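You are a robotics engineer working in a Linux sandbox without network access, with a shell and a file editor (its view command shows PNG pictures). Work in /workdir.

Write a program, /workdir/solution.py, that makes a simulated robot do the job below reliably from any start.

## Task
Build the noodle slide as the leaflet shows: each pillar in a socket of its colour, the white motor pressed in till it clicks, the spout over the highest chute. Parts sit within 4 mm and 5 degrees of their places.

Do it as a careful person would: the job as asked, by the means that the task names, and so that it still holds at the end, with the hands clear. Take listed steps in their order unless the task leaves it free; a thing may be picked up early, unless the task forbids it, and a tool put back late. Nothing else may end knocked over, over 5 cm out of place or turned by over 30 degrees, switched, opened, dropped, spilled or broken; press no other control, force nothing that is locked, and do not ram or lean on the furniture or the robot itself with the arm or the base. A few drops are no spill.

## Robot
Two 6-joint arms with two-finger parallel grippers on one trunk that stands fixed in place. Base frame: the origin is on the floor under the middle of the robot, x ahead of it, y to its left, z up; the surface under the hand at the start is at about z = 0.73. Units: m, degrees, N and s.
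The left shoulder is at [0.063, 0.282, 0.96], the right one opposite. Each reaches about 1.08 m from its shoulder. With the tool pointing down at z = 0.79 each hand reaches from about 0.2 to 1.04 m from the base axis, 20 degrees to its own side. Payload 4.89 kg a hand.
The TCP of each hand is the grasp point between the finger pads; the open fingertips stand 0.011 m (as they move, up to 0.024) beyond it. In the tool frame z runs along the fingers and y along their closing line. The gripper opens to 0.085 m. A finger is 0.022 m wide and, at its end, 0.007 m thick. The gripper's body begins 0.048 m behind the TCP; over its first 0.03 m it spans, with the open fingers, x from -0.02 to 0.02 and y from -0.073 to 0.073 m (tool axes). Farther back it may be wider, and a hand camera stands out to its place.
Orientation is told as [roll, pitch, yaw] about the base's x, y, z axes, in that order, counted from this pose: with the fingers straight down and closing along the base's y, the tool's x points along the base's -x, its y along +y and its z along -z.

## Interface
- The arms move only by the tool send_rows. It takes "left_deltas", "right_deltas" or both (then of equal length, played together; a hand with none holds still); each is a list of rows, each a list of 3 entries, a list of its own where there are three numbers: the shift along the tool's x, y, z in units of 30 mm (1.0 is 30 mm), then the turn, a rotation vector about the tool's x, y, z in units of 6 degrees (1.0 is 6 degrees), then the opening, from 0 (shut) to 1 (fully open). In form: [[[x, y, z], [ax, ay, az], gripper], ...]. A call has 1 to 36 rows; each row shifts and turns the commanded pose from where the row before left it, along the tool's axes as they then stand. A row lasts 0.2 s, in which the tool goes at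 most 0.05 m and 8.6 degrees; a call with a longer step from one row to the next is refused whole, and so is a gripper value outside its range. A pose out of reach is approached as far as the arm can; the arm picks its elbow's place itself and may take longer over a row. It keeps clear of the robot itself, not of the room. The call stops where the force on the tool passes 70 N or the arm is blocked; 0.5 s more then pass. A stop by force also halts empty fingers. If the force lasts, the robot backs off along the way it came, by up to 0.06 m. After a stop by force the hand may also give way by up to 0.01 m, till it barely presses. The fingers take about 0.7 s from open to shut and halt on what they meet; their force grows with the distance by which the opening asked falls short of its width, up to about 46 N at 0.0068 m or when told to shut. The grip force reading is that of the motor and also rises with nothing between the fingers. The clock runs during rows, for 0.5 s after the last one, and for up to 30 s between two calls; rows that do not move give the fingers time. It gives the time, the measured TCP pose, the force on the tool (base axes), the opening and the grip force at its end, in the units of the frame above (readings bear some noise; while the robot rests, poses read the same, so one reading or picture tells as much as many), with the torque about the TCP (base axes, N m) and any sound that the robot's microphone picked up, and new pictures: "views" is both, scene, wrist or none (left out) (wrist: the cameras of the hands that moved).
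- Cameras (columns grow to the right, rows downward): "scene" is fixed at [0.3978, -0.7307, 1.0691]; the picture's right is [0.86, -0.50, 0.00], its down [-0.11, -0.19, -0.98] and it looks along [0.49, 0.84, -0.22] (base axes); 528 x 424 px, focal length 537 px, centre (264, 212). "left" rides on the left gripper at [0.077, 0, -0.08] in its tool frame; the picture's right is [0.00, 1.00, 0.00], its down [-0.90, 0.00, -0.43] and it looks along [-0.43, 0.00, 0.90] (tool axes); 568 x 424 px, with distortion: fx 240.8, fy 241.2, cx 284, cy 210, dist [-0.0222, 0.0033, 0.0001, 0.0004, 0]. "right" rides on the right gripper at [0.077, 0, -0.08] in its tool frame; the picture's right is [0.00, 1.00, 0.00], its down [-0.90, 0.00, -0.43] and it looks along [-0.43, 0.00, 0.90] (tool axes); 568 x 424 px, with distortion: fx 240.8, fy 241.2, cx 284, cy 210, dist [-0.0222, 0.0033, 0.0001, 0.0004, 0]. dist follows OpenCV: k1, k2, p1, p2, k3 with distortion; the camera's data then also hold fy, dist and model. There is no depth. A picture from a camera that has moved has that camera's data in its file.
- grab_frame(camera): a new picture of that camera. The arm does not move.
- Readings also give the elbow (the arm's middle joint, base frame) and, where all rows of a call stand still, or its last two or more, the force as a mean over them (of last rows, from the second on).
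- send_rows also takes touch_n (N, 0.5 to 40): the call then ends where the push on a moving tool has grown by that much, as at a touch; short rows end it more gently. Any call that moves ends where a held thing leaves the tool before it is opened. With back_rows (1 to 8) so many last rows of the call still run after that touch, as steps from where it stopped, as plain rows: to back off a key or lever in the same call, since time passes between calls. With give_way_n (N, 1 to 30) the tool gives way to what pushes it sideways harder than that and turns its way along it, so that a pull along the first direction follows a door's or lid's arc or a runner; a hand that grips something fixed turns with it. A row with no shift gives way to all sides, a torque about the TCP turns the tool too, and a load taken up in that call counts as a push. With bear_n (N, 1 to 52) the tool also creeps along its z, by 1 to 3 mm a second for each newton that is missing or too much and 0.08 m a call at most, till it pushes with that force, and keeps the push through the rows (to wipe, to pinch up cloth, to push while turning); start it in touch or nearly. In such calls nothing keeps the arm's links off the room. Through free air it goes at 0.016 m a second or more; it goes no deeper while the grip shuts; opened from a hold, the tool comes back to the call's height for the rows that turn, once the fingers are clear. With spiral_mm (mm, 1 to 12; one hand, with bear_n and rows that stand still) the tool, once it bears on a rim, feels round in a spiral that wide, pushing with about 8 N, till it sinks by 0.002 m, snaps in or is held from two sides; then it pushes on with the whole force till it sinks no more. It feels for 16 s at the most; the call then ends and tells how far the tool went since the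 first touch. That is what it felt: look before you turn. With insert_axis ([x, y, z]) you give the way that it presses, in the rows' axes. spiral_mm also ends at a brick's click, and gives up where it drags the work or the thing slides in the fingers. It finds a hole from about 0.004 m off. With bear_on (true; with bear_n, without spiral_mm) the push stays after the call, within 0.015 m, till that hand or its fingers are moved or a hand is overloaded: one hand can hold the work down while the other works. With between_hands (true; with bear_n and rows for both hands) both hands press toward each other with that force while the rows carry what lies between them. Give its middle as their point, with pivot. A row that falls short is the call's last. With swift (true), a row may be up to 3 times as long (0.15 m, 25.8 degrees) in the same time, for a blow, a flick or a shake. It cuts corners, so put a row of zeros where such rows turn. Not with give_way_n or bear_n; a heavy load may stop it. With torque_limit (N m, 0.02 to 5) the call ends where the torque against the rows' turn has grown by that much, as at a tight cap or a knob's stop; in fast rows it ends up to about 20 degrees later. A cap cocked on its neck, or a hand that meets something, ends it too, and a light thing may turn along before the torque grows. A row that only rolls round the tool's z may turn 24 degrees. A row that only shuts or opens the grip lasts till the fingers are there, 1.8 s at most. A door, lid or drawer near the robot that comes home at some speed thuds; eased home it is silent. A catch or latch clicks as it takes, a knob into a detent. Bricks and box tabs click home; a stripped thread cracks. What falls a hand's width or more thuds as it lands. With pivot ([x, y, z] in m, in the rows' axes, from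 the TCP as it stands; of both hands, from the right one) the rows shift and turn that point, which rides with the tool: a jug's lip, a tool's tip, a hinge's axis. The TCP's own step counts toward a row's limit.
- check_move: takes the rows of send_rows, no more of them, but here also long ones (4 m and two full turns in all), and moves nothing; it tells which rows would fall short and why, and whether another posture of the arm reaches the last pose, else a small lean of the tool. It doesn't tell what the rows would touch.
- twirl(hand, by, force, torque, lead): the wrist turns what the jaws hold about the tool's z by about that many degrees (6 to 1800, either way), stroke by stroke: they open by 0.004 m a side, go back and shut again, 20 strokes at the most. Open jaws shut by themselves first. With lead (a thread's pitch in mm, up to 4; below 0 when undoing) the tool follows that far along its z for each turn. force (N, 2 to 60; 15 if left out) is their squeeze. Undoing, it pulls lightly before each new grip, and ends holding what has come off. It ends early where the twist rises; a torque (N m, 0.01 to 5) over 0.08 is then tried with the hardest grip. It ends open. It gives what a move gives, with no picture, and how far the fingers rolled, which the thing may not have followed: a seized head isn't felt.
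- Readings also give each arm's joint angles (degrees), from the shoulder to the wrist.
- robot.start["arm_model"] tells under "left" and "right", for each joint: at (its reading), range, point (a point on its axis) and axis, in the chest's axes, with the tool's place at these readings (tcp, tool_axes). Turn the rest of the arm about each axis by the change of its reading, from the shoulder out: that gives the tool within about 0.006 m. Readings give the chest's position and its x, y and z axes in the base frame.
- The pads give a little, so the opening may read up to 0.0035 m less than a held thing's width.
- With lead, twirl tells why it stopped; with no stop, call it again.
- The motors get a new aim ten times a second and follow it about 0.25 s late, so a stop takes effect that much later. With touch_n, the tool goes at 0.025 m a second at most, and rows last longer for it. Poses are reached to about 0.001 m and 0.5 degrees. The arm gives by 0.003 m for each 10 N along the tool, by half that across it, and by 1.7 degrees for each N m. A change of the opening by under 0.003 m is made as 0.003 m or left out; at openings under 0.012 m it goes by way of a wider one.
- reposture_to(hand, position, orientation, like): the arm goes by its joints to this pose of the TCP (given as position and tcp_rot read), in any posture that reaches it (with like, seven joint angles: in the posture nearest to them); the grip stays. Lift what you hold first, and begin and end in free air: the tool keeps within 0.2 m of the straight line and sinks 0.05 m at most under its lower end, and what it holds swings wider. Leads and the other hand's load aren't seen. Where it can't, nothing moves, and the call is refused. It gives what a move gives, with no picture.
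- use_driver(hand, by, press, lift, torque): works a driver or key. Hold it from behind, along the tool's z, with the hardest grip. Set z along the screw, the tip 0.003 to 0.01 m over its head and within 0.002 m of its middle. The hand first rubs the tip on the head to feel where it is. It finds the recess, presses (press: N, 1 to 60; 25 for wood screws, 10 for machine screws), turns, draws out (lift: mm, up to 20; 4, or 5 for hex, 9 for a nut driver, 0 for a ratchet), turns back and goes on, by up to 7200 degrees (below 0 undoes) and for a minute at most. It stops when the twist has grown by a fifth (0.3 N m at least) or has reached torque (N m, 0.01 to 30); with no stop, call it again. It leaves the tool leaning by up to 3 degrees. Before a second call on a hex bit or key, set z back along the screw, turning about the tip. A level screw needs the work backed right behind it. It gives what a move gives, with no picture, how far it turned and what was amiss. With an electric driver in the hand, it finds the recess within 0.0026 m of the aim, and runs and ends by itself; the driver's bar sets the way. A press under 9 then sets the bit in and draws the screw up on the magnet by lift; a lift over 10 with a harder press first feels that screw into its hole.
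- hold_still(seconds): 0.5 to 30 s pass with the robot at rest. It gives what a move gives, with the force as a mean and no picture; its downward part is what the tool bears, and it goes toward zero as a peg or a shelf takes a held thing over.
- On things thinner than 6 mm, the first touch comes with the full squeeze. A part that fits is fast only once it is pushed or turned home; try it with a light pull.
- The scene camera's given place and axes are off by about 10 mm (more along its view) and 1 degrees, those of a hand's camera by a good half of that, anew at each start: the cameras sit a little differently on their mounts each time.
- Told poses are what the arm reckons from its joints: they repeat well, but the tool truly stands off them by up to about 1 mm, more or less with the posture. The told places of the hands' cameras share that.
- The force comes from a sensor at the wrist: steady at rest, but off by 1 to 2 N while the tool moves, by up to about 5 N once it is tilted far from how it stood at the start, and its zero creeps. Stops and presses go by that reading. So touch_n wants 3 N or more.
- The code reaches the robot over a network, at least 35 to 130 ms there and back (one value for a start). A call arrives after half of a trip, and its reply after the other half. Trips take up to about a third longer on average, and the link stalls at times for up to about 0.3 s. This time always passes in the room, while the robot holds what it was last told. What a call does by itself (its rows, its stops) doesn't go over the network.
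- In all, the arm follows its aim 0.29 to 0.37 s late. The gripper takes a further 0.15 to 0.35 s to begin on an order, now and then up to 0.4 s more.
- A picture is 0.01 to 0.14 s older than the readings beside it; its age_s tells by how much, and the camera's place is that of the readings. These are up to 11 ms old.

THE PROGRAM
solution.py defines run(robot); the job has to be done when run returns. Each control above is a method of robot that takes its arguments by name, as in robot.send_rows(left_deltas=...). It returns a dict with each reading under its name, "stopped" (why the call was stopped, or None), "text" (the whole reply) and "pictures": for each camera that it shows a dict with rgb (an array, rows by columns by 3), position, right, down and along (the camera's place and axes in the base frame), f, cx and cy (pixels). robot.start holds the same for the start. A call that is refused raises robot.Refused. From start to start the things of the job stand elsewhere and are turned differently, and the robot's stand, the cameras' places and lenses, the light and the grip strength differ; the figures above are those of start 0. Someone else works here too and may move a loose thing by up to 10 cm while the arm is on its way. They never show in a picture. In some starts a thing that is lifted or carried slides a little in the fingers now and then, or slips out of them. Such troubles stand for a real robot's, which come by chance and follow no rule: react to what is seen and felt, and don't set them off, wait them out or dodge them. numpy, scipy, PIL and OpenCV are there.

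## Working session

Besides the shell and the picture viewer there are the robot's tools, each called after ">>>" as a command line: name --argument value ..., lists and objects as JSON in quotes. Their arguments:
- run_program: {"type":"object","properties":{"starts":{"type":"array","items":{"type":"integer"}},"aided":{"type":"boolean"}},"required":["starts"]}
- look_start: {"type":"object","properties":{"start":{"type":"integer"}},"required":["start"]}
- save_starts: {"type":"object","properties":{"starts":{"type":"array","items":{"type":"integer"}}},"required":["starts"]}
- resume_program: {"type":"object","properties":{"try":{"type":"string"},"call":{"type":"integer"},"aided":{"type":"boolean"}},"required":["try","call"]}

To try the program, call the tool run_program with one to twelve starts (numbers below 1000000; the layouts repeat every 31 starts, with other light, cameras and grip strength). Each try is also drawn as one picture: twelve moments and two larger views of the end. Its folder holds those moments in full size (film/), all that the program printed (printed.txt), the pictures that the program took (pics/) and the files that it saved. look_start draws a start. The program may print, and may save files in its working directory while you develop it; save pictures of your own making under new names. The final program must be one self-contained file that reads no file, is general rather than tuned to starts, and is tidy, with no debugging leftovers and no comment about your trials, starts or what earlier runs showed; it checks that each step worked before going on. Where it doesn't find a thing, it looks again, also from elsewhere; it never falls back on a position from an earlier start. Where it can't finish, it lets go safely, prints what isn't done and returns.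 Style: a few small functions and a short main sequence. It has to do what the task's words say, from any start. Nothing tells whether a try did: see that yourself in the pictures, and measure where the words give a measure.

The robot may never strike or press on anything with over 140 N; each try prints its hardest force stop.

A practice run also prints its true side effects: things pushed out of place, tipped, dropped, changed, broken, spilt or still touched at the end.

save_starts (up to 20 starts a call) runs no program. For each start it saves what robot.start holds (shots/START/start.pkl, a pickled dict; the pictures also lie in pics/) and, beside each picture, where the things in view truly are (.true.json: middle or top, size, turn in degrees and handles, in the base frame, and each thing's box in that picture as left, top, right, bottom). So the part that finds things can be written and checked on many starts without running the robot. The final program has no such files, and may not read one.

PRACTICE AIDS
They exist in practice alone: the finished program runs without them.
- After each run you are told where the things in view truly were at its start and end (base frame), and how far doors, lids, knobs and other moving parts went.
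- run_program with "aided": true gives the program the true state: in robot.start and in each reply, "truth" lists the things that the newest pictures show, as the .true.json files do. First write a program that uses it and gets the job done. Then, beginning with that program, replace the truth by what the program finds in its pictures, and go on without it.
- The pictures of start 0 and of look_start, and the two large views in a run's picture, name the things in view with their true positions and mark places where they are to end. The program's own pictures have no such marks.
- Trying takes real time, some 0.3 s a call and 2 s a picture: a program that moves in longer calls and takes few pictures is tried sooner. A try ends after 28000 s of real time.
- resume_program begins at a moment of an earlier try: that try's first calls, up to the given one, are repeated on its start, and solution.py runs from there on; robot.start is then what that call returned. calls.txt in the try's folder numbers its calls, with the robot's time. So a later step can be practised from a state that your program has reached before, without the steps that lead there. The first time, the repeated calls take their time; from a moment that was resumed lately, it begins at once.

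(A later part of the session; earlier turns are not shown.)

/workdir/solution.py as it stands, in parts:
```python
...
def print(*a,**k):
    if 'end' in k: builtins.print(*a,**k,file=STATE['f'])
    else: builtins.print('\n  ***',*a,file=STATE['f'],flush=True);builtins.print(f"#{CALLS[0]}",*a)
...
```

```bash
cd /workdir && cat src/i_work.py src/j_build.py d_run.py rp.py t23.py build.py ed.py
```

```text
# ---------------------------------------------------------------- choosing the next move

REGRASP_FEE = 8
Move = namedtuple("Move", "hand grip width slack tool target")  # grip: the tool on the part; tool: its pose at the target


class Seat:
    """A place for a part: a point (mm) of one or two things, or of the table, and a way to be turned there."""

    def __init__(self, bases, point, turn=np.eye(4), guide=None, final=False):
        self.bases, self.point, self.turn, self.guide, self.final = bases, np.array(point) * MM, turn, guide, final

    @property
    def pose(self):
        if any(thing.pose is None for thing in self.bases):
            raise Trouble("what it goes on is not found")
        pose = self.turn.copy() if self.guide is None else self.guide.pose @ self.turn
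        pose[:3, 3] = np.mean([carried(base.pose, self.point)[0] for base in self.bases] or [self.point], 0)
        return pose

    def goal(self, part):
        """The seated pose that is nearest to the part's own."""
        pose = self.pose
        if part.round:
            x, y = part.pose[:3, 0] @ pose[:3, :2] + (part.pose[:3, 1] @ pose[:3, 1::-1]) * (1, -1)
            pose = pose @ frame(turn=np.degrees(np.arctan2(y, x)) * UP)
        return pose

    def miss(self, part):
        """How far the part is off this seat, in mm and in degrees."""
        goal = self.goal(part)
        return length(part.centre - carried(goal, part.middle)[0]) / MM, length(turn_between(goal, part.pose))


def stations(site, part, seat):
    """Groups of places where the part may be set down for a while: holes that it fits, then the bare table."""
    turns = spins(1 if part.round else 12)
    holes = [([rack], place) for rack in site.racks if rack.pose is not None for place, radius in rack.holes if radius == part.foot]
    if part.foot == 6:
        holes += [([post], (0, 0, PILLAR_LENGTH["black"])) for post in site.kit["black"] if post.pose is not None and post.pose[2, 2] > 0.99]
        holes += [(seat.bases, seat.point / MM)] if seat and not part.round else []
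    seats = [Seat(bases, np.array(place) - (0, 0, 24 * (part.foot > 6)), turn) for bases, place in holes for turn in turns]
    yield [station for station in seats if distance(station.pose[:3, 3] + 0.045 * UP, solids_of(site.things, part)) > 0.012]
    for rest in part.parks:
        yield [Seat([], (spot + rest[2, 3] * UP - turn[:3, :3] @ part.middle * (1, 1, 0)) / MM, turn)
               for spot in site.free_spots(part, rest) for turn in (turns if rest[2, 2] > 0.99 else spins(8)) @ rest]


def options(site, part, pose, grips, slack, solids=None):
    """The costs of the grips by hand and, if the part is round, by its turn; and the poses of the tool."""
    poses = pose @ spins(24 if part.round else 1)
    costs = [grip_costs(hand.arm, part, poses, grips, slack, solids or site.obstacles(hand, part)) for hand in site.hands]
    return np.array(costs), poses[:, None] @ grips["pose"]


def plan(site, part, seat, slack, direct):
    """The first move of the cheapest way to bring the part to its seat, straight or by way of stations; or None."""
    grips = part.grips
    if part.carrier in site.hands:
        grips = np.append(np.array((np.linalg.inv(part.local), part.carrier.span, np.inf), GRIP), grips)
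        take, starts = np.full((2, 1, len(grips)), np.inf), (part.pose @ grips["pose"])[None]
        take[site.hands.index(part.carrier), 0, 0] = 0
    else:
        take, starts = options(site, part, part.pose, grips, slack)
        take += grips["fee"]
    places, found = [], []
    for group in itertools.chain([[seat]], [] if direct else stations(site, part, seat)):
        places += group
        found += [options(site, part, place.pose, grips, slack) for place in group]
        costs, to_go = np.array([cost.min(1) for cost, _ in found]), np.full((len(places), 1, 1), np.inf)
        if np.isinf(take.min() + costs[0].min()):
            break
        to_go[0] = 0
        for _ in range(2):
            to_go[1:] = REGRASP_FEE + (costs[1:] + grips["fee"] + (costs + to_go).min(0)).min((1, 2), keepdims=True)
        totals = take.min(1) + costs + to_go
        if totals.min() < np.inf:
            place, side, grip = np.unravel_index(totals.argmin(), totals.shape)
            start, (cost, tools) = starts[take[side, :, grip].argmin(), grip], found[place]
            return Move(site.hands[side], np.linalg.inv(part.pose) @ start, grips["width"][grip], slack,
                        tools[cost[side, :, grip].argmin(), grip], places[place])
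    return None


def next_move(site, part, seat):
    """The simplest plan there is for filling the seat, or None. Loose twins stand in for each other, the farthest first."""
    twins = [part] + [thing for thing in site.loose() if thing.name == part.name and thing is not part and seat.final and not part.carrier]
    poses = sorted((twin.pose for twin in twins), key=lambda pose: -pose[0, 3])
    for direct, slack, first in itertools.product((True, False), SLACKS, range(len(twins))):
        for twin, pose in zip(twins, poses[first:] + poses[:first]):
            twin.pose = pose
        move = plan(site, part, seat, slack, direct)
        if move:
            return move
    return None


def in_the_way(site, part, seat):
    """A loose part that keeps the arms from this one or from its seat, and a place to put it aside."""
    loose = [thing for thing in site.loose() if thing is not part]
    for pose, slack in itertools.product((seat.pose, part.pose), SLACKS):
        costs, tools = options(site, part, pose, part.grips, slack, site.solids(part, *loose))
        blocked = np.array([np.isinf(options(site, part, pose, part.grips, slack, thing.solids)[0]) for thing in loose])
        totals = costs + part.grips["fee"] + 2 * REGRASP_FEE * blocked.sum(0)
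        side, turn, grip = np.unravel_index(totals.argmin(), totals.shape)
        for thing in sorted(itertools.compress(loose, blocked[..., side, turn, grip] & (totals.min() < np.inf)), key=lambda thing: -thing.centre[2]):
            for station in itertools.chain.from_iterable(stations(site, thing, None)):
                cost = tool_costs(site.hands[side].arm, tools[turn, [grip]], part.grips["width"][grip], slack,
                                  part.depth + LIFT, posed(station.pose, thing.shape))
                if cost < costs[side, turn, grip] + 0.1 and plan(site, thing, station, SLACKS[0], True):
                    return thing, station
    raise Trouble("no grip reaches both the part and its seat")


def leaflet_steps(site):
    """The parts and their seats, in the leaflet's order."""
    kit, tub = site.kit, site.tub
    (lower, upper), (post,) = kit["riser"], kit["black"]
    steps = [(kit["basket"][0], [tub], (*BASKET_RING, TUB_FLOOR), 0), (kit["motor"][0], [tub], (*MOTOR_RING, TUB_FLOOR), 0)]
    for (colour, flow), chute in zip(FLOW.items(), kit["chute"]):
        steps += [(pillar, [tub], (*place, TUB_FLOOR), 0) for pillar, place in zip(kit[colour], SOCKETS[colour])]
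        steps.append((chute, kit[colour], (0, 0, PILLAR_LENGTH[colour]), flow))
    steps += [(lower, kit["motor"], (0, 0, 50), 0), (upper, [lower], (0, 0, 100), 0), (kit["spout"][0], [upper], (0, 0, 100), 0),
              (post, [tub], (*SOCKETS["black"][0], TUB_FLOOR), 0), (kit["dish"][0], [post], (0, 0, PILLAR_LENGTH["black"]), 0)]
    return [(part, Seat(bases, point, frame(turn=turn * UP), tub, final=True)) for part, bases, point, turn in steps]


# ---------------------------------------------------------------- taking a part and putting it in

NEAR_DOUBT = (4, 4, 0.5, 0.5, 0.5, 3)
HELD_DOUBT = (3, 0.7, 3, 1, 4, 1)
BASE_DOUBT = (1.5, 1.5, 0.3, 0, 0, 0.5)
SEATED_DOUBT = (2, 2, 2, 2, 2, 2)
OVERSHOOT = 0.005


def sight(site, part, views):
    """Fits a loose part to close pictures, or gives it up as lost."""
    planned = part.pose
    if settle(part, views, site.solids(part), NEAR_DOUBT, (10, 6, 3, 2, 2)) < SURE_CLOSE:
        site.lose(part)
        raise Trouble("it is not where it was")
    if length(carried(planned, part.middle) - part.centre) > 0.006 or length(turn_between(planned, part.pose)) > 5:
        raise Trouble("it stands otherwise than planned for")


def take(site, part, move):
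    """Grips the part, aiming by pictures on the way, and lifts it clear."""
    hand, opening = move.hand, move.width + move.slack
    site.travel(hand, backed(part.pose @ move.grip, HOVER), opening)
    views = [hand.picture()]
    sight(site, part, views)
    hand.adjust(backed(part.pose @ move.grip, HOVER))
    try:
        if hand.feel(part.pose @ move.grip, 6, 0.005) > 0.004:
            raise Trouble("the fingers met something")
        sight(site, part, views + [hand.picture()])
        hand.adjust(part.pose @ move.grip)
        hand.set_fingers(max(move.width - part.squeeze, 0))
        if abs(hand.width - move.width) > 0.004:
            raise Trouble("the fingers did not close on it")
    except Trouble:
        hand.withdraw(opening)
        raise
    hand.held, hand.span, hand.slack = part, move.width, move.slack
    part.ride(hand)
    if hand.feel(shifted(hand.pose, (part.depth + LIFT) * UP), 30, 0.005) > 0.008:
        raise Trouble("it did not come free")
    check_hold(site, hand, hand.picture())


def check_hold(site, hand, view):
    """Finds how the held part sits in the fingers."""
    part = hand.held
    if abs(hand.width - hand.span) > 0.006:
        site.lose(part)
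        raise Trouble("it has left the fingers")
    fit(part, [view], site.solids(part), HELD_DOUBT, (10, 6, 3, 2, 2), np.linalg.inv(part.local))


def check_bases(site, seat, views):
    """Fits what the seat belongs to."""
    for base in [site.tub] * seat.final + [base for base in seat.bases if base is not site.tub]:
        fit(base, views, site.solids(base), BASE_DOUBT)


def line_up(site, hand, seat):
    """Brings the held part just over its seat, by pictures. Returns the pose of the tool that seats it."""
    part = hand.held
    for _ in range(4):
        view = hand.picture()
        check_hold(site, hand, view)
        check_bases(site, seat, [view])
        goal = seat.goal(part) @ np.linalg.inv(part.local)
        turn, aside = length(turn_between(hand.pose, goal)), length(goal[:2, 3] - hand.pose[:2, 3])
        if turn > 10 or aside > 0.015:
            raise Trouble("it has shifted")
        hand.adjust(shifted(goal, (part.depth + 0.6 * LIFT) * UP))
        if turn < 1.5 and aside < 0.003:
            break
    return goal


def insert(site, hand, seat):
    """Lowers the held part into its seat; where it lands on the rim, it aims anew and then feels for the hole."""
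    part = hand.held
    for attempt in range(4):
        goal, unloaded = line_up(site, hand, seat), hand.force
        hand.feel(shifted(goal, -OVERSHOOT * UP), 14 if seat.bases and part.depth > 0.005 else 5, 0.002)
        margin = max(0.004, 0.4 * part.depth)
        if attempt and hand.pose[2, 3] > goal[2, 3] + margin:
            hand.bear_down(12, 10, spiral_mm=3 + attempt)
        hand.ease(unloaded)
        if hand.pose[2, 3] < goal[2, 3] + margin:
            return
        hand.move(shifted(hand.pose, (goal[2, 3] + part.depth + LIFT - hand.pose[2, 3]) * UP), 0.005)
    raise Trouble("it does not go in")


def press_home(hand):
    """Presses down, harder each time, till a click is heard."""
    unloaded = hand.force
    for force in (30, 42, 52):
        if not hand.clicked:
            hand.bear_down(force, 10)
    hand.ease(unloaded)


def sits_well(site, part, seat, views):
    """Whether the pictures show the part on its seat."""
    check_bases(site, seat, views)
    merit = settle(part, views, site.solids(part), SEATED_DOUBT)
    shift, turn = seat.miss(part)
    return merit > SURE_CLOSE and shift < 3 and turn < 3.5


def put(site, move):
    """Carries the held part to its target, seats it, lets go and checks it."""
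    hand, part, seat = move.hand, move.hand.held, move.target
    site.travel(hand, shifted(move.tool, (part.depth + LIFT) * UP))
    hand.clicked = False
    insert(site, hand, seat)
    if part.name == "motor" and seat.final:
        press_home(hand)
    hand.let_go()
    part.pose, views = seat.goal(part), [hand.picture()]
    while not sits_well(site, part, seat, views):
        if len(views) == 3:
            site.lose(part)
            raise Trouble("it does not sit right")
        views.append(site.look_at([hand] + site.hands, part, 0.15, views))
    if seat.final:
        part.pose = seat.goal(part)
        part.ride(site.tub)


def bring(site, part, seat):
    """Gets the part onto the seat, whatever it takes."""
    troubles = []
    while len(troubles) < 8:
        try:
            if part.pose is None:
                site.find(part)
            move = next_move(site, part, seat)
            if move is None:
                bring(site, *in_the_way(site, part, seat))
            elif part.carrier is not move.hand:
                take(site, part, move)
            else:
                put(site, move)
                if move.target is seat:
                    return
        except Trouble as trouble:
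            troubles.append(trouble)
            print(f"{part.name}: {trouble}")
    raise Trouble(f"the {part.name} could not be placed")


def run(robot):
    site = Site(robot)
    site.get_acquainted(robot.start)
    for part, seat in leaflet_steps(site):
        bring(site, part, seat)
    for hand in site.hands:
        site.travel(hand, hand.home)
import pickle,time,resource,sys
np.set_printoptions(precision=1,suppress=True,linewidth=200)
G=globals();LOG=[];STATE={};CALLS=[0]
def wrap(owner,name):
    def deco(f):
        old=getattr(owner,name) if owner else G[name]
        new=lambda *a,**k:f(old,*a,**k)
        setattr(owner,name,new) if owner else G.__setitem__(name,new)
    return deco
def say(*a): print(*a,end=' ',flush=True)
def snap(site):
    return dict(things=[(t.local,None if t.carrier is None else getattr(t.carrier,'side','tub')) for t in site.things],area=site.area,
      hands=[dict(mount=h.mount,pose=h.pose,width=h.width,opening=h.opening,span=h.span,slack=h.slack,tints=[np.median(np.vstack(h.tints[:9]),0)[None]]*9 if h.tints else []) for h in site.hands])
@wrap(Hand,'picture')
def _(old,h):
    p=h.robot.grab_frame(camera=h.side)['pictures'][h.side];CALLS[0]+=1;v=View(p,h);v.n=CALLS[0]
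    LOG.append(dict(n=v.n,side=h.side,fn=sys._getframe(2).f_code.co_name,part=STATE.get('part'),**snap(STATE['site'])));return v
@wrap(Hand,'read')
def _(old,h,r):
    old(h,r)
    if r is h.robot.start: return
    CALLS[0]+=1;STATE['t']=r['time_s']
    if r['stopped'] and 'as was asked' not in r['stopped']: say(f"\n  !#{CALLS[0]}",r['stopped'][:150],'F',h.force,'w',round(h.width*1e3,1))
    if 'heard' in r['text']: say(f"<#{CALLS[0]}",r['text'][r['text'].index('heard'):].split('\n')[0][:60],'>')
@wrap(None,'settle')
def _(old,t,V,*a):
    p=t.pose;m=old(t,V,*a);fn=sys._getframe(2).f_code.co_name
    if fn in('sight','sits_well'): say(f"{fn[:3]}#{V[-1].n}:{m*100:.0f}/{length(carried(p,t.middle)-t.centre)[0]*1e3:.1f}/{length(turn_between(p,t.pose)):.0f}d")
    return m
@wrap(None,'fit')
def _(old,t,V,*a,**k):
    p=t.pose;m=old(t,V,*a,**k);fn=sys._getframe(2).f_code.co_name
    if fn=='check_hold':
        T=t.carrier.pose;d=np.linalg.inv(T)@t.pose@np.linalg.inv(p)@T
        say(f"hold#{V[-1].n}:{m*100:.0f}",(d[:3,3]*1e3).round(1),turn_between(np.eye(4),d).round(1))
    if fn=='check_bases': say(f"{t.name[:3]}:{m*100:.0f}/{length((t.pose-p)[:3,3])*1e3:.1f}")
    return m
@wrap(Hand,'feel')
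def _(old,h,g,f,s):
    r=old(h,g,f,s);say(f"feel{f}:{r*1e3:.1f}");return r
@wrap(Hand,'bear_down')
def _(old,h,f,*a,**k):
    p=h.pose;old(h,f,*a,**k);say(f"bear{f}",(h.pose-p)[:3,3]*1e3,'F',h.force)
@wrap(Seat,'miss')
def _(old,s,p):
    r=old(s,p);say('miss%.1f/%.1f'%r);return r
@wrap(None,'take')
def _(old,site,part,m):
    STATE['part']=site.things.index(part);STATE.setdefault('marks',{})[CALLS[0]]=snap(site)
    say(f"\n#{CALLS[0]} {STATE['t']:.0f}s {part.name} {m.hand.side[0]}{angle((part.pose@m.grip)[:3,2],-UP):.0f}/{angle(m.tool[:3,2],-UP):.0f}",part.centre*1e3,'' if m.target.final else 'STATION');old(site,part,m);say('w%.1f'%(m.hand.width*1e3))
@wrap(None,'put')
def _(old,site,m): say('\n    put');old(site,m)
@wrap(Site,'get_acquainted')
def _(old,site,start):
    STATE['site']=site;old(site,start)
    pickle.dump([(t.name,t.pose) for t in site.things],open('lay.pkl','wb'))
    say(*[f"{t.name[:3]}{int(getattr(t,'merit',0)*100) if t.pose is not None else '--'}" for t in site.things])
_run=run
import builtins
def print(*a,**k):
    if 'end' in k: builtins.print(*a,**k,file=STATE['f'])
    else: builtins.print('\n  ***',*a,file=STATE['f'],flush=True);builtins.print(f"#{CALLS[0]}",*a)
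def run(robot):
    STATE['f']=open('log.txt','w');t0=time.time()
    try: _run(robot)
    finally:
        pickle.dump(dict(log=LOG,marks=STATE.get('marks'),start={k:v for k,v in robot.start.items() if k!='pictures'}),open('log.pkl','wb'))
        print('cpu',round(time.process_time()),'real',round(time.time()-t0),'MB',resource.getrusage(0).ru_maxrss//1024)
"""replay: site state and view at a picture of a logged run"""
from core import *
import pickle,json,glob,sys,time
from ld import sheet
from t10 import overlay
np.set_printoptions(precision=2,suppress=True,linewidth=190)
class Rob:
    class Refused(Exception): pass
class Run:
    def __init__(s,name):
        s.dir=glob.glob(f'/workdir/runs/{name}')[0];D=pickle.load(open(s.dir+'/log.pkl','rb'));s.log={e['n']:e for e in D['log']};s.start=D['start'];s.marks=D['marks']
        s.files=sorted(glob.glob(s.dir+'/pics/*.png'),key=lambda f:int(f.split('/')[-1].split('_')[0]));r=Rob();r.start=s.start;s.site=Site(r)
    def restore(s,e):
        site=s.site;site.area=e['area']
        for h,d in zip(site.hands,e['hands']): h.__dict__.update({k:v for k,v in d.items()});h.tints=list(d['tints']);h.held=None
        for t,(loc,c) in zip(site.things,e['things']):
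            t.local=loc;t.carrier=None if c is None else site.tub if c=='tub' else site.hands[c=='left']
            if c in('left','right'): t.carrier.held=t
    def view(s,n):
        e=s.log[n];s.restore(e);f=s.files[sorted(s.log).index(n)-len(s.log)][:-4];assert f.endswith(e['side'])
        p=json.load(open(f+'.json'));p['rgb']=cv2.imread(f+'.png')[...,::-1].copy()
        s.hand=s.site.hands[e['side']=='left'];s.part=None if e['part'] is None else s.site.things[e['part']]
        return View(p,s.hand)
def zoom(v,point,half,n=300,marks=()):
    c=v.project(point)[0];k=n/2/half;A=np.array([[k,0,n/2-k*c[0]],[0,k,n/2-k*c[1]]])
    im=cv2.warpAffine(np.clip(v.rgb*(105./np.median(v.rgb[v.open>0])),0,255).astype(np.uint8),A,(n,n),flags=cv2.INTER_CUBIC)
    for P,col in marks:
        for q in v.project(P)[0]*k+A[:,2]: cv2.circle(im,(int(q[0]*8),int(q[1]*8)),8,col,-1,cv2.LINE_AA,3)
    return im
def pts(v,t,site): return carried(t.pose,v.edges(t,site.solids())[0])
from rp import *
ims=[]
for name,ns in(('012_start14',(358,361,363)),('012_start0',(227,230,232)),('012_start15',(342,345,347))):
    R=Run(name);v=R.view(ns[0]);p=R.part;site=R.site;nominal=np.linalg.inv(site.tub.pose)@p.pose
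    V=[R.view(n) for n in ns];fit(site.tub,V,site.solids(site.tub),(3,3,.3,0,0,1));p.pose=P0=site.tub.pose@nominal
    for v in V: ims.append(zoom(v,p.centre,130,480,[(pts(v,p,site),(255,0,255))]))
    m=fit(p,V,site.solids(p),(5,5,5,3,3,3),(10,6,4,3,2,2),frame(p.middle*1e3));print(name,m,(carried(np.linalg.inv(P0),p.centre)-p.middle)*1e3,turn_between(P0,p.pose))
sheet(ims,3,scale=.9)
"""build.py [dev file]: joins src/*.py into solution.py; a dev file is appended for practice runs"""
import glob,sys
txt=''.join(open(f).read() for f in sorted(glob.glob('/workdir/src/*.py')))
open('/workdir/core.py','w').write(txt)
if len(sys.argv)>1 and sys.argv[1]=='-': sys.exit()
if len(sys.argv)>1: txt+='\n\n'+open(sys.argv[1]).read()
open('/workdir/solution.py','w').write(txt)
print(len(txt.splitlines()),'lines')
def sub(f,*pairs):
    s=open('/workdir/'+f).read()
    for a,b in zip(pairs[::2],pairs[1::2]):
        assert s.count(a)==1,(f,s.count(a),a);s=s.replace(a,b)
    open('/workdir/'+f,'w').write(s)
def cut(f,a,b,new):
    s=open('/workdir/'+f).read();i=s.index(a);j=s.index(b,i) if b else len(s)
    open('/workdir/'+f,'w').write(s[:i]+new+s[j:])
```

View /workdir/start0/pics/000_scene.png

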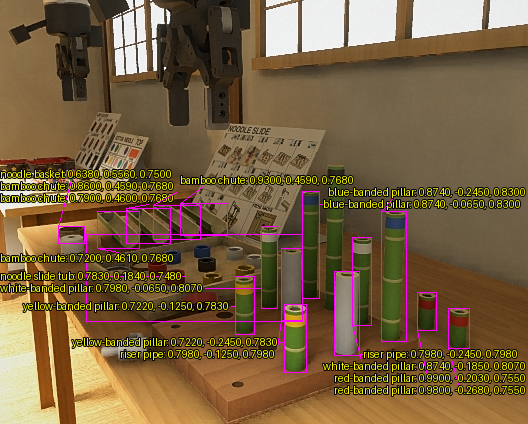

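View /workdir/v/a.png

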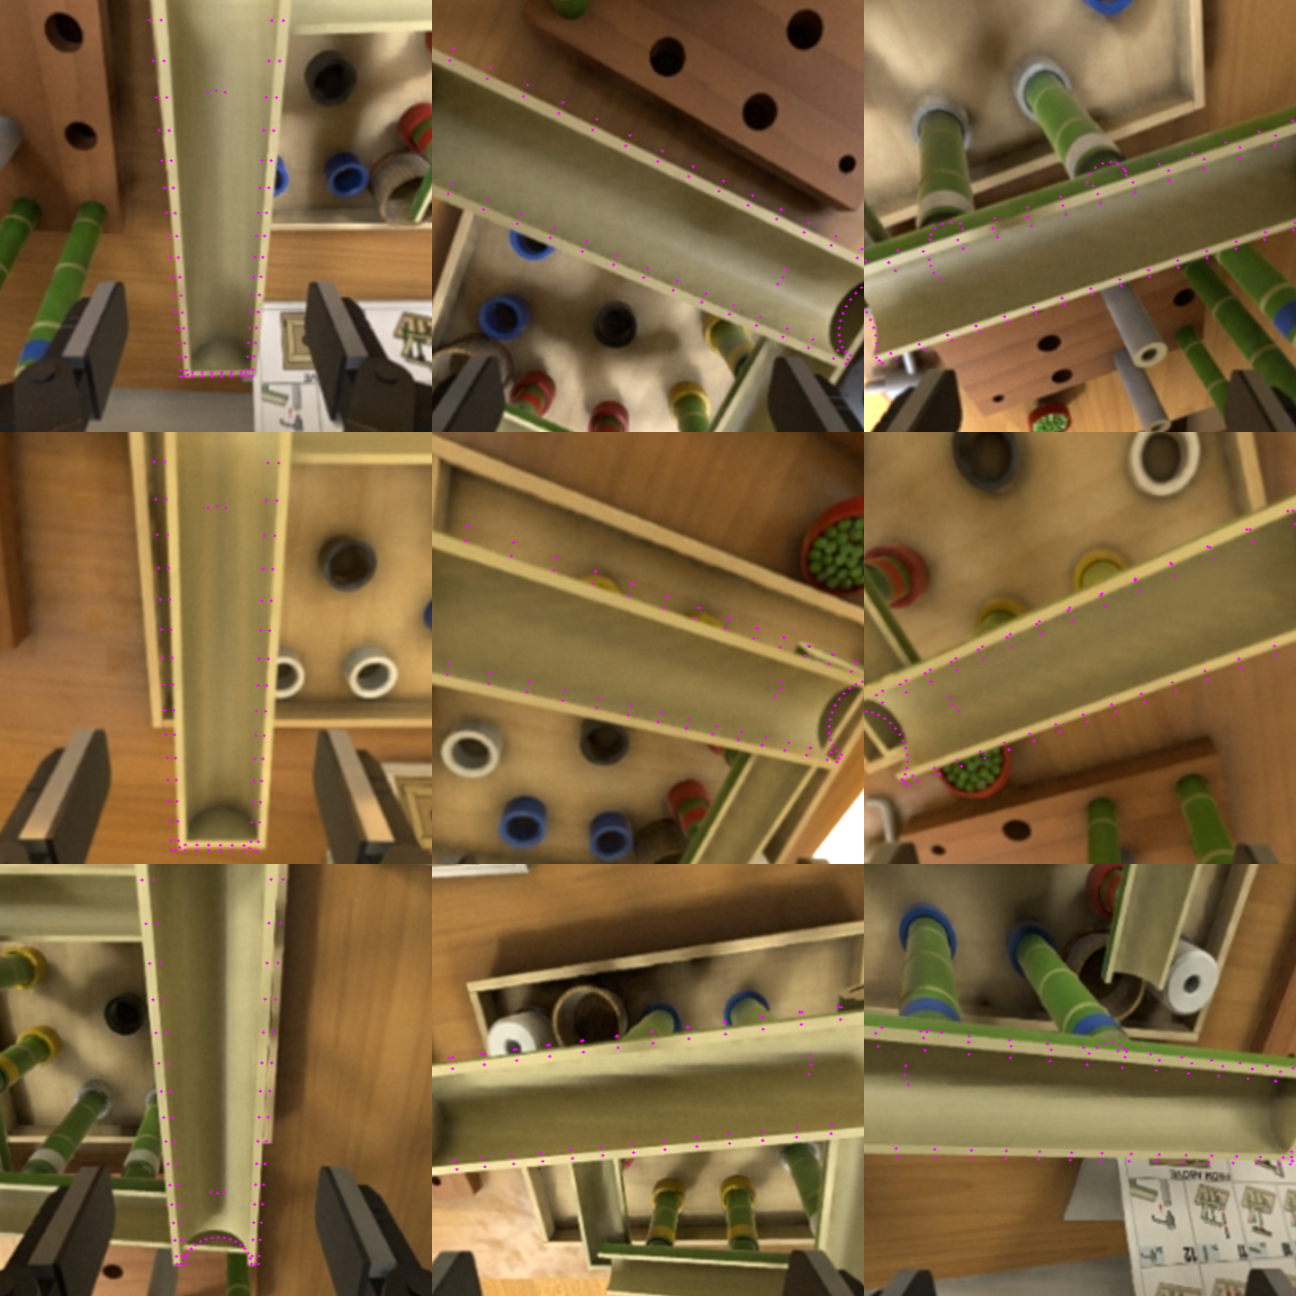

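```bash
cd /workdir && ls runs runs/012_start11 | head -60; cut -c1-420 runs/012_start11/log.txt | head -50
```

```text
runs:
002_start1
004_start0
005_start0
006_start0
007_start0
008_start0
009_start0
009_start1
009_start2
009_start3
010_start1
010_start12
010_start13
010_start17
010_start19
010_start23
010_start29
010_start3
010_start30
010_start4
010_start5
010_start9
011_start10
011_start6
011_start7
011_start8
012_start0
012_start11
012_start14
012_start15

runs/012_start11:
calls.txt
film
film.png
lay.pkl
log.pkl
log.txt
pics
printed.txt
solution.py
tub61 lea56 bla36 blu40 blu32 whi45 whi48 yel47 yel39 dis44 red43 red42 chu43 chu43 chu42 chu38 ris54 ris44 mot37 bas49 spo51 pil76 chu57 
#41 93s basket l0/1 [560.9 298.7 750.3]  sig#45:47/0.4/0d feel6:0.4 sig#49:45/0.6/0d feel30:0.6 hold#54:71 [ 0.1  0.5 -0.1] [-0.2 -0.1 -0. ] w57.2 
    put hold#56:70 [ 0.   0.  -0.1] [ 0.1  0.1 -0. ] tub:55/1.3 feel5:7.0 tub:65/0.1 sit#62:51/1.7/1d miss1.6/0.7 
#62 146s motor l7/7 [577.  541.9 755.4]  sig#65:49/0.5/0d feel6:0.6 sig#69:50/0.3/0d feel30:0.5 hold#72:46 [ 0.1  0.2 -0.2] [-0.2 -0.3 -0. ] w44.0 
    put hold#74:44 [-0.3  0.1  0.4] [0.2 0.2 0. ] tub:53/0.6 feel14:7.6 <#77 heard: snap > bear30 [-0.7 -0.6 -1.6] F [-11.4   1.2  28.7] tub:62/0.6 sit#84:48/1.6/1d miss2.2/0.8 
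#84 188s red pillar r0/1 [ 662.2 -399.9  756.4]  sig#88:49/0.8/0d feel6:0.4 sig#92:50/0.6/0d feel30:0.5 hold#97:59 [-0.1 -0.3  0.7] [ 0.2 -0.7 -0. ] w23.5 
    put hold#99:54 [ 0.3 -0.1 -0.3] [-0.1  0.1 -0. ] tub:56/1.1 feel14:5.9 tub:58/0.3 sit#108:41/1.4/1d miss1.3/0.8 
#108 236s red pillar r7/6 [ 581.3 -414.8  757. ]  sig#110:50/0.5/0d feel6:0.6 sig#114:52/0.7/0d feel30:0.9 hold#119:53 [-0.3 -0.2  1.2] [-0.3 -1.1  0. ] w24.0 
    put hold#121:54 [ 0.2 -0.1 -0.5] [ 0.1  0.1 -0. ] tub:57/0.5 feel14:6.9 tub:62/0.1 sit#127:48/1.2/1d miss1.2/0.8 
#127 275s chute l0/1 [871.8 417.3 767.9]  sig#131:33/0.6/0d feel6:0.3 sig#135:33/0.7/0d feel30:0.3 hold#140:58 [-0.  -0.6 -0.1] [ 0.1 -0.  -0.1] w41.6 
    put hold#142:54 [-0.1 -0.   0.1] [-0.1  0.1  0. ] tub:60/0.6 red:0/0.0 red:0/0.0 feel14:6.9 tub:62/0.4 red:0/0.0 red:0/0.0 sit#148:32/2.0/2d miss1.7/1.9 
#148 320s yellow pillar r0/1 [ 690.3 -331.1  782.2]  sig#151:50/1.0/0d feel6:1.3 sig#155:52/0.3/0d feel30:0.2 hold#159:61 [ 0.4 -0.3 -0.9] [-0.1 -0.3 -0. ] w24.0 
    put hold#161:55 [ 0.9 -0.3 -0.1] [-0.1 -0.7 -0. ] tub:62/0.7 feel14:4.2 tub:63/0.2 sit#167:43/1.5/1d miss1.3/1.3 
#167 359s yellow pillar r0/1 [ 684.1 -211.3  782.2]  sig#169:49/0.8/0d feel6:1.0 sig#173:52/0.2/0d feel30:0.8 hold#178:59 [ 0.1 -0.5 -0.8] [-0.3 -0.1  0. ] w24.0 
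    put hold#180:59 [ 0.6 -0.4 -0.4] [-0.2 -0.4 -0. ] tub:62/0.6 feel14:3.8 tub:69/0.3 sit#187:45/1.4/1d miss1.3/1.4 
#187 395s chute l0/1 [803.6 402.3 768.5]  sig#190:42/0.9/0d feel6:0.5 sig#194:39/0.3/0d feel30:0.5 hold#198:64 [-0.5 -0.2 -0.1] [ 0.  -0.1 -0.1] w42.0 
    put hold#200:59 [-0.   0.   0.2] [-0.   0.1 -0. ] tub:69/0.7 yel:0/0.0 yel:0/0.0 feel14:5.2 tub:72/0.4 yel:0/0.0 yel:0/0.0 sit#209:43/2.9/1d miss3.4/1.3 tub:71/0.7 yel:25/0.5 yel:16/0.4 sit#212:26/0.3/1d miss2.3/1.1 
#212 447s white pillar r7/6 [ 838.3 -262.9  805.8]  sig#215:56/1.5/0d feel6:0.6 sig#219:53/0.4/0d feel30:1.2 hold#224:60 [-0.4  0.   0. ] [ 0.1  0.1 -0. ] w24.0 
    put hold#226:49 [ 0.9 -0.  -0.8] [-0.  -3.6 -0. ] tub:62/1.0 hold#229:52 [ 0.6 -0.1 -0.4] [-0.3 -1.7  0. ] tub:61/0.3 hold#232:50 [-0. -0.  0.] [-0.   0.1  0. ] tub:55/0.3 feel14:22.1 hold#237:48 [-0.1 -0.  -0.2] [ 0.3  1.7 -0. ] tub:61/0.3 hold#240:51 [-0.1  0.1  0.2] [-0.3 -0.6  0. ] tub:61/0.3 feel14:22.0 bear12 [ 0.6  0.1 -0.9] F [4.3 0.1 7.8] hold#250:51 [-0.5 -0.1 -0.8] [-0.2 -0.2  0. ] tub:59/0.3 feel14:21
  *** white pillar: it does not go in

    put hold#268:48 [-1.4 -0.2 -0.6] [-0.6  2.4  0.1] tub:59/0.3 hold#271:48 [-0.1 -0.1  0.2] [-0.1  0.3  0. ] tub:60/0.7 feel14:21.2 hold#275:47 [-0.3 -0.1  0. ] [-0.   0.5  0. ] tub:63/0.4 feel14:20.9 bear12 [ 0.  -0.1 -0.6] F [2.5 1.4 6.5] hold#283:44 [-1.  -0.1 -0.7] [-0.4  1.7  0.1] tub:60/0.2 hold#286:43 [ 0.  -0.  -0.1] [-0.   0.2  0. ] tub:62/0.3 feel14:21.0 bear12 [ 1.9  4.6 -0.7] F [-0.7  0.   7.1] hold#294
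  *** white pillar: it does not go in

    put hold#307:62 [-1.5  0.   0.8] [ 0.4  3.5 -0.1] tub:68/0.8 hold#310:59 [-0.4  0.1  0.4] [ 0.1  0.3 -0.1] tub:64/0.4 feel14:1.2 tub:68/0.5 sit#314:49/1.7/1d miss1.8/0.8 
#314 702s white pillar r0/1 [ 756.1 -147.3  806.3]  sig#316:54/0.8/0d feel6:0.4 sig#320:55/0.3/0d feel30:0.4 hold#323:61 [ 0.3 -0.1 -0.4] [-0.  -0.5 -0. ] w23.5 
    put hold#325:61 [ 0.2 -0.1 -0.4] [-0.  -0.1 -0. ] tub:68/0.6 feel14:5.0 tub:74/0.4 sit#333:51/1.2/1d miss1.3/1.3 
#333 738s chute l0/1 [735.4 387.  768.4]  sig#337:44/1.0/0d feel6:0.4 sig#341:40/0.5/0d feel30:0.5 hold#346:64 [-0.4 -0.  -0.3] [-0.2 -0.1 -0. ] w41.6 
    put hold#348:61 [-0.1 -0.   0.1] [-0.2  0.1 -0. ] tub:65/0.7 whi:0/0.0 whi:0/0.0 feel14:5.0 tub:70/0.5 whi:0/0.0 whi:0/0.0 sit#357:46/2.0/0d miss1.7/0.5 
#357 785s blue pillar r7/7 [ 841.5 -323.3  829.4]  sig#360:54/1.5/0d feel6:0.5 sig#363:54/0.4/0d feel30:0.7 hold#366:63 [ 0.4 -0.1 -1.1] [-0.  -0.2  0. ] w24.0 
    put hold#369:44 [ 0.2 -0.   0. ] [-0.1 -1.5  0. ] tub:65/1.1 hold#372:44 [0.3 0.  0.3] [-0.2 -3.2  0. ] tub:63/0.4 hold#375:50 [ 0.2 -0.   0.2] [ 0.1 -2.6 -0. ] tub:62/0.3 hold#378:49 [-0.3 -0.   0.3] [0.1 0.4 0. ] tub:62/0.2 feel14:25.4 hold#383:46 [ 0.3 -0.  -0.7] [0.  0.1 0. ] tub:64/0.3 feel14:26.2 bear12 [ 0.3 -0.9 -1. ] F [0.8 1.5 9.2] hold#392:49 [-0.1 -0.  -0.6] [-0.1 -0.   0. ] tub:63/0.4 feel14:25.9 bea
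  *** blue pillar: it does not go in

    put hold#410:52 [-0.   0.  -0.7] [ 0.1 -0.5  0. ] tub:68/0.3 feel14:26.5 hold#414:54 [ 0.2  0.  -0.2] [ 0.  -0.3  0. ] tub:71/0.3 feel14:26.7 bear12 [-0.3 -0.6 -0.9] F [-0.5  2.7  7.2] hold#423:50 [-0.4  0.1 -0.6] [0.3 0.2 0. ] tub:69/0.2 feel14:26.4 bear12 [ 1.9 -5.  -0.6] F [0.9 1.7 8.4] hold#431:48 [ 0.5 -0.  -1.3] [-0.1 -1.9 -0. ] tub:59/0.7 hold#433:49 [ 0.2  0.  -0.2] [-0.  -0.2 -0. ] tub:67/0.5 feel14:27.0
  *** blue pillar: it does not go in

    put hold#443:54 [ 0.4 -0.1 -1.4] [-0.2 -0.4 -0. ] tub:67/0.2 feel14:27.5 hold#448:52 [ 0. -0. -0.] [ 0. -0.  0.] tub:64/0.2 feel14:27.7 bear12 [ 0.1  0.4 -0.8] F [-2.4  2.   8. ] hold#457:55 [-0.5  0.1 -0.4] [0.3 0.4 0. ] tub:64/0.4 feel14:27.3 bear12 [ 4.3  3.  -1.2] F [-2.7  2.   8.5] hold#467:52 [-0.7 -0.  -0.8] [-0.2  1.5 -0. ] tub:64/0.4 hold#470:50 [-0.5  0.1  0.7] [-0.  -0.2 -0. ] tub:68/0.1 feel14:26.2 be
  *** blue pillar: it does not go in

    put hold#479:55 [ 0.4 -0.  -1.4] [-0.1 -0.5 -0. ] tub:68/0.2 feel14:26.8 hold#484:52 [ 0.2 -0.  -0.3] [ 0.1 -0.2  0. ] tub:68/0.3 feel14:27.2 bear12 [-1.   0.4 -0.6] F [1.2 1.2 5.7] hold#492:55 [ 0.   0.  -0.6] [ 0.  -0.3  0. ] tub:65/0.1 feel14:27.2 bear12 [ 5.2 -1.9 -0.6] F [-2.2  2.3  6.7] hold#500:54 [ 0.3 -0.  -1. ] [-0.2 -1.4 -0. ] tub:66/0.1 hold#502:52 [ 0.2 -0.  -0.2] [0.1 0.1 0. ] tub:63/0.4 feel14:27.4
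  *** blue pillar: it does not go in

    put hold#510:49 [ 0.8  0.2 -0.6] [ 0.3 -1.2  0. ] tub:66/0.4 feel14:27.4 hold#515:49 [-0.2  0.   0.3] [0.3 0.2 0. ] tub:60/0.1 feel14:27.0 bear12 [-0.8 -0.1 -0.5] F [1.5 2.4 8.4] hold#522:51 [ 0.  -0.  -0.7] [-0.1 -0.6 -0. ] tub:63/0.2 feel14:27.4 bear12 [ 3.9  3.8 -0.8] F [-3.3  1.9  7.4] hold#530:52 [-0.4 -0.1 -0.5] [ 0.   1.4 -0. ] tub:64/0.3 hold#533:54 [-0.  0. -0.] [-0.2 -0.4 -0. ] tub:62/0.5 feel14:27.1 be
  *** blue pillar: it does not go in

    put hold#542:53 [-0.4 -0.  -0.3] [-0.2  0.1 -0. ] tub:62/0.3 feel14:27.0 hold#546:51 [ 0. -0. -0.] [0.  0.1 0. ] tub:63/0.4 feel14:26.7 bear12 [ 1.2 -1.2 -0.1] F [-1.7  3.1  6.8] hold#555:53 [ 0.5 -0.  -0.8] [ 0.2 -0.6  0. ] tub:64/0.5 feel14:27.2 bear12 [-2.1 -4.9 -0.4] F [2.2 1.5 6.5] hold#564:46 [ 1.   0.1 -0.6] [ 0.1 -2.5  0. ] tub:65/0.3 hold#567:48 [ 0.3 -0.1 -0.3] [0.2 0.2 0. ] tub:63/0.3 feel14:27.9 bear1
  *** blue pillar: it does not go in

    put hold#577:55 [ 1.8 -0.1 -1.3] [-0.2 -1.7 -0. ] tub:63/0.1 feel14:28.9 hold#581:56 [ 0.3 -0.  -0.3] [0.  0.2 0. ] tub:66/0.3 feel14:28.8 bear12 [-0.7 -0.5 -0.3] F [-2.7  1.2  7.8] hold#589:55 [ 0.3 -0.1 -0.7] [ 0.   0.1 -0. ] tub:69/0.1 feel14:29.4 bear12 [ 4.  -3.8 -0.3] F [-0.4  1.8  7. ] hold#596:53 [ 0.1 -0.1 -0.5] [ 0.  -1.4 -0. ] tub:60/0.3 hold#599:57 [0.  0.  0.1] [-0.1  0.3 -0. ] tub:69/0.2 feel14:29.1
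  *** blue pillar: it does not go in
```

```bash
cd /workdir && cut -c1-330 runs/012_start0/log.txt | sed -n 12,22p; sed -n 218,234p runs/012_start0/calls.txt | cut -c1-160
cat > d_truth.py <<'E'
def run(robot):
    r=robot.grab_frame(camera='left')
    for t in r.get('truth') or robot.start['truth']: print(t)
E
cp solution.py keep_012.py; cp d_truth.py solution.py
```

```text
    put hold#151:68 [ 0.1  0.  -0. ] [ 0.1 -0.1 -0. ] tub:53/1.9 red:0/0.0 red:0/0.0 feel14:7.1 tub:60/0.6 red:0/0.0 red:0/0.0 sit#156:44/1.4/1d miss1.1/0.9 
#156 366s yellow pillar l0/2 [ 721.7 -124.6  782.7]  sig#159:44/2.0/0d feel6:1.8 sig#163:41/0.4/0d feel30:0.3 hold#168:57 [ 0.7 -0.5 -0.6] [-0.4 -0.4 -0. ] w23.6 
    put hold#170:44 [-0.8 -0.1  0.3] [-0.3 -3.  -0. ] tub:50/1.1 hold#172:41 [ 0.1 -0.  -0.3] [-0.1 -1.7 -0. ] tub:50/0.5 feel14:27.2 hold#177:41 [-0.4  0.  -0. ] [0.2 2.3 0. ] tub:49/0.4 hold#179:40 [-0.6  0.1  0.2] [ 0.  -1.3  0. ] tub:51/0.4 feel14:27.2 
  !#183 stopped in row 10 (left hand): it sank and bears again, or is held from two sides; the commanded pose is now the measured one F [-0.5  0.2  1.8] w 23.6 bear12 [ -2.9  -0.8 -20.2] F [-0.5  0.2  1.8] tub:57/0.3 sit#186:37/2.9/1d miss2.9/1.2 
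#186 429s yellow pillar l15/15 [ 721.8 -244.4  783.2]  sig#188:40/2.0/0d feel6:0.6 sig#191:42/0.4/0d feel30:0.1 hold#195:61 [-2.6 -0.5  1.9] [-0.1  0.8  0.1] w23.6 
    put hold#197:61 [-1.8 -0.   1.4] [-0.1  0.9  0. ] tub:51/0.8 hold#200:58 [-0.4 -0.1  0.3] [-0.1  0.3  0.1] tub:52/0.6 feel14:5.6 tub:55/0.3 sit#208:39/2.1/1d miss1.3/1.4 
#208 470s chute l0/2 [859.1 458.  767.9]  sig#211:45/2.4/0d feel6:0.4 sig#215:41/0.6/0d feel30:0.5 hold#219:71 [ 0.5  0.4 -0.7] [-0.2 -0.5 -0.1] w41.6 
    put hold#221:67 [0. 0. 0.] [ 0.  -0.1 -0. ] tub:64/0.6 yel:0/0.0 yel:0/0.0 feel14:10.4 tub:67/0.6 yel:0/0.0 yel:0/0.0 sit#227:46/5.0/1d miss4.6/1.2 tub:65/0.4 yel:0/0.0 yel:0/0.0 sit#230:38/2.4/2d miss6.8/2.7 tub:62/0.4 yel:29/0.5 yel:29/0.5 sit#232:29/0.4/1d miss7.2/1.5 
  *** chute: it does not sit right

  *** chute: what it goes on is not found
218 489.2 s send_rows
219 489.4 s grab_frame
220 494.6 s send_rows
221 494.7 s grab_frame
222 496.4 s send_rows
223 497.8 s send_rows
224 501.4 s send_rows
225 503.6 s send_rows
226 506.1 s send_rows
227 506.3 s grab_frame
228 510.2 s send_rows
229 512.4 s send_rows
230 512.5 s grab_frame
231 519.5 s send_rows
232 519.7 s grab_frame
233 521.3 s send_rows
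234 521.4 s grab_frame
```

>>> resume_program --try "012_start0" --call 232 --aided true

```text
start 0: the program ran to its end; ended at 520 s after 1 calls; force stops 0; side effects: none; picture: runs/013_start0/film.png
truly, at the start (base frame, m): noodle slide tub middle [0.783, 0.184, 0.748], turned 6.0 degrees; blue-banded pillar middle [0.874, -0.065, 0.83], turned -90.0 degrees; blue-banded pillar middle [0.874, -0.245, 0.83], turned -90.0 degrees; bamboo chute middle [0.72, 0.461, 0.768], turned -91.0 degrees; white-banded pillar middle [0.798, -0.065, 0.807], turned -90.0 degrees; white-banded pillar middle [0.874, -0.185, 0.807], turned -90.0 degrees; bamboo chute middle [0.79, 0.46, 0.768], turned -91.0 degrees; yellow-banded pillar middle [0.722, -0.125, 0.783], turned -90.0 degrees; yellow-banded pillar middle [0.722, -0.245, 0.783], turned -90.0 degrees; bamboo chute middle [0.86, 0.459, 0.768], turned -91.0 degrees; red-banded pillar middle [0.99, -0.203, 0.755], turned 65.0 degrees; red-banded pillar middle [0.98, -0.268, 0.755], turned 67.0 degrees; bamboo chute middle [0.93, 0.459, 0.768], turned -91.0 degrees; riser pipe middle [0.798, -0.125, 0.798], turned -90.0 degrees; riser pipe middle [0.798, -0.245, 0.798], turned -90.0 degrees; noodle basket middle [0.638, 0.556, 0.75], turned 35.0 degrees
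truly, at the end (base frame, m): noodle slide tub middle [0.782, 0.183, 0.748], turned 6.0 degrees; blue-banded pillar middle [0.874, -0.065, 0.83], turned -90.0 degrees; blue-banded pillar middle [0.874, -0.245, 0.83], turned -90.0 degrees; bamboo chute middle [0.72, 0.461, 0.768], turned -91.0 degrees; white-banded pillar middle [0.798, -0.065, 0.807], turned -90.0 degrees; white-banded pillar middle [0.874, -0.185, 0.807], turned -90.0 degrees; bamboo chute middle [0.79, 0.46, 0.768], turned -91.0 degrees; yellow-banded pillar middle [0.781, 0.098, 0.79], turned -50.0 degrees; yellow-banded pillar middle [0.851, 0.105, 0.79], turned -68.0 degrees; bamboo chute middle [0.835, 0.103, 0.856], turned -174.0 degrees; red-banded pillar middle [0.731, 0.148, 0.767], turned 44.0 degrees; red-banded pillar middle [0.723, 0.218, 0.767], turned 115.0 degrees; bamboo chute middle [0.729, 0.164, 0.809], turned 96.0 degrees; riser pipe middle [0.798, -0.125, 0.798], turned -90.0 degrees; riser pipe middle [0.798, -0.245, 0.798], turned -90.0 degrees; noodle basket middle [0.718, 0.27, 0.762], turned -49.0 degrees
{'name': 'noodle slide tub', 'centre': [0.782, 0.183, 0.748], 'size': [0.316, 0.276, 0.036], 'yaw': 6.0, 'tilt': 0, 'foot_top_z': [0.73, 0.766]}
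{'name': 'blue-banded pillar', 'centre': [0.874, -0.065, 0.83], 'size': [0.024, 0.024, 0.191], 'yaw': -90.0, 'tilt': 0, 'foot_top_z': [0.735, 0.926]}
{'name': 'blue-banded pillar', 'centre': [0.874, -0.245, 0.83], 'size': [0.024, 0.024, 0.191], 'yaw': -90.0, 'tilt': 0, 'foot_top_z': [0.735, 0.926]}
{'name': 'bamboo chute', 'centre': [0.72, 0.461, 0.768], 'size': [0.192, 0.042, 0.063], 'yaw': -91.0, 'tilt': 0, 'foot_top_z': [0.737, 0.8]}
{'name': 'white-banded pillar', 'centre': [0.798, -0.065, 0.807], 'size': [0.024, 0.024, 0.144], 'yaw': -90.0, 'tilt': 0, 'foot_top_z': [0.735, 0.879]}
{'name': 'white-banded pillar', 'centre': [0.874, -0.185, 0.807], 'size': [0.024, 0.024, 0.144], 'yaw': -90.0, 'tilt': 0, 'foot_top_z': [0.735, 0.879]}
{'name': 'bamboo chute', 'centre': [0.79, 0.46, 0.768], 'size': [0.192, 0.042, 0.063], 'yaw': -91.0, 'tilt': 0, 'foot_top_z': [0.737, 0.8]}
{'name': 'yellow-banded pillar', 'centre': [0.781, 0.098, 0.79], 'size': [0.024, 0.024, 0.097], 'yaw': -50.0, 'tilt': 0, 'foot_top_z': [0.742, 0.839]}
{'name': 'yellow-banded pillar', 'centre': [0.851, 0.105, 0.79], 'size': [0.024, 0.024, 0.097], 'yaw': -68.0, 'tilt': 0, 'foot_top_z': [0.742, 0.839]}
{'name': 'bamboo chute', 'centre': [0.835, 0.103, 0.856], 'size': [0.192, 0.042, 0.063], 'yaw': -174.0, 'tilt': 0, 'foot_top_z': [0.825, 0.888]}
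{'name': 'red-banded pillar', 'centre': [0.731, 0.148, 0.767], 'size': [0.024, 0.024, 0.05], 'yaw': 44.0, 'tilt': 0, 'foot_top_z': [0.742, 0.792]}
{'name': 'red-banded pillar', 'centre': [0.723, 0.218, 0.767], 'size': [0.024, 0.024, 0.05], 'yaw': 115.0, 'tilt': 0, 'foot_top_z': [0.742, 0.792]}
{'name': 'bamboo chute', 'centre': [0.729, 0.164, 0.809], 'size': [0.192, 0.042, 0.063], 'yaw': 96.0, 'tilt': 0, 'foot_top_z': [0.778, 0.841]}
{'name': 'riser pipe', 'centre': [0.798, -0.125, 0.798], 'size': [0.028, 0.028, 0.122], 'yaw': -90.0, 'tilt': 0, 'foot_top_z': [0.737, 0.859]}
{'name': 'riser pipe', 'centre': [0.798, -0.245, 0.798], 'size': [0.028, 0.028, 0.122], 'yaw': -90.0, 'tilt': 0, 'foot_top_z': [0.737, 0.859]}
{'name': 'noodle basket', 'centre': [0.718, 0.27, 0.762], 'size': [0.058, 0.058, 0.04], 'yaw': -49.0, 'tilt': 0, 'foot_top_z': [0.742, 0.782]}
```

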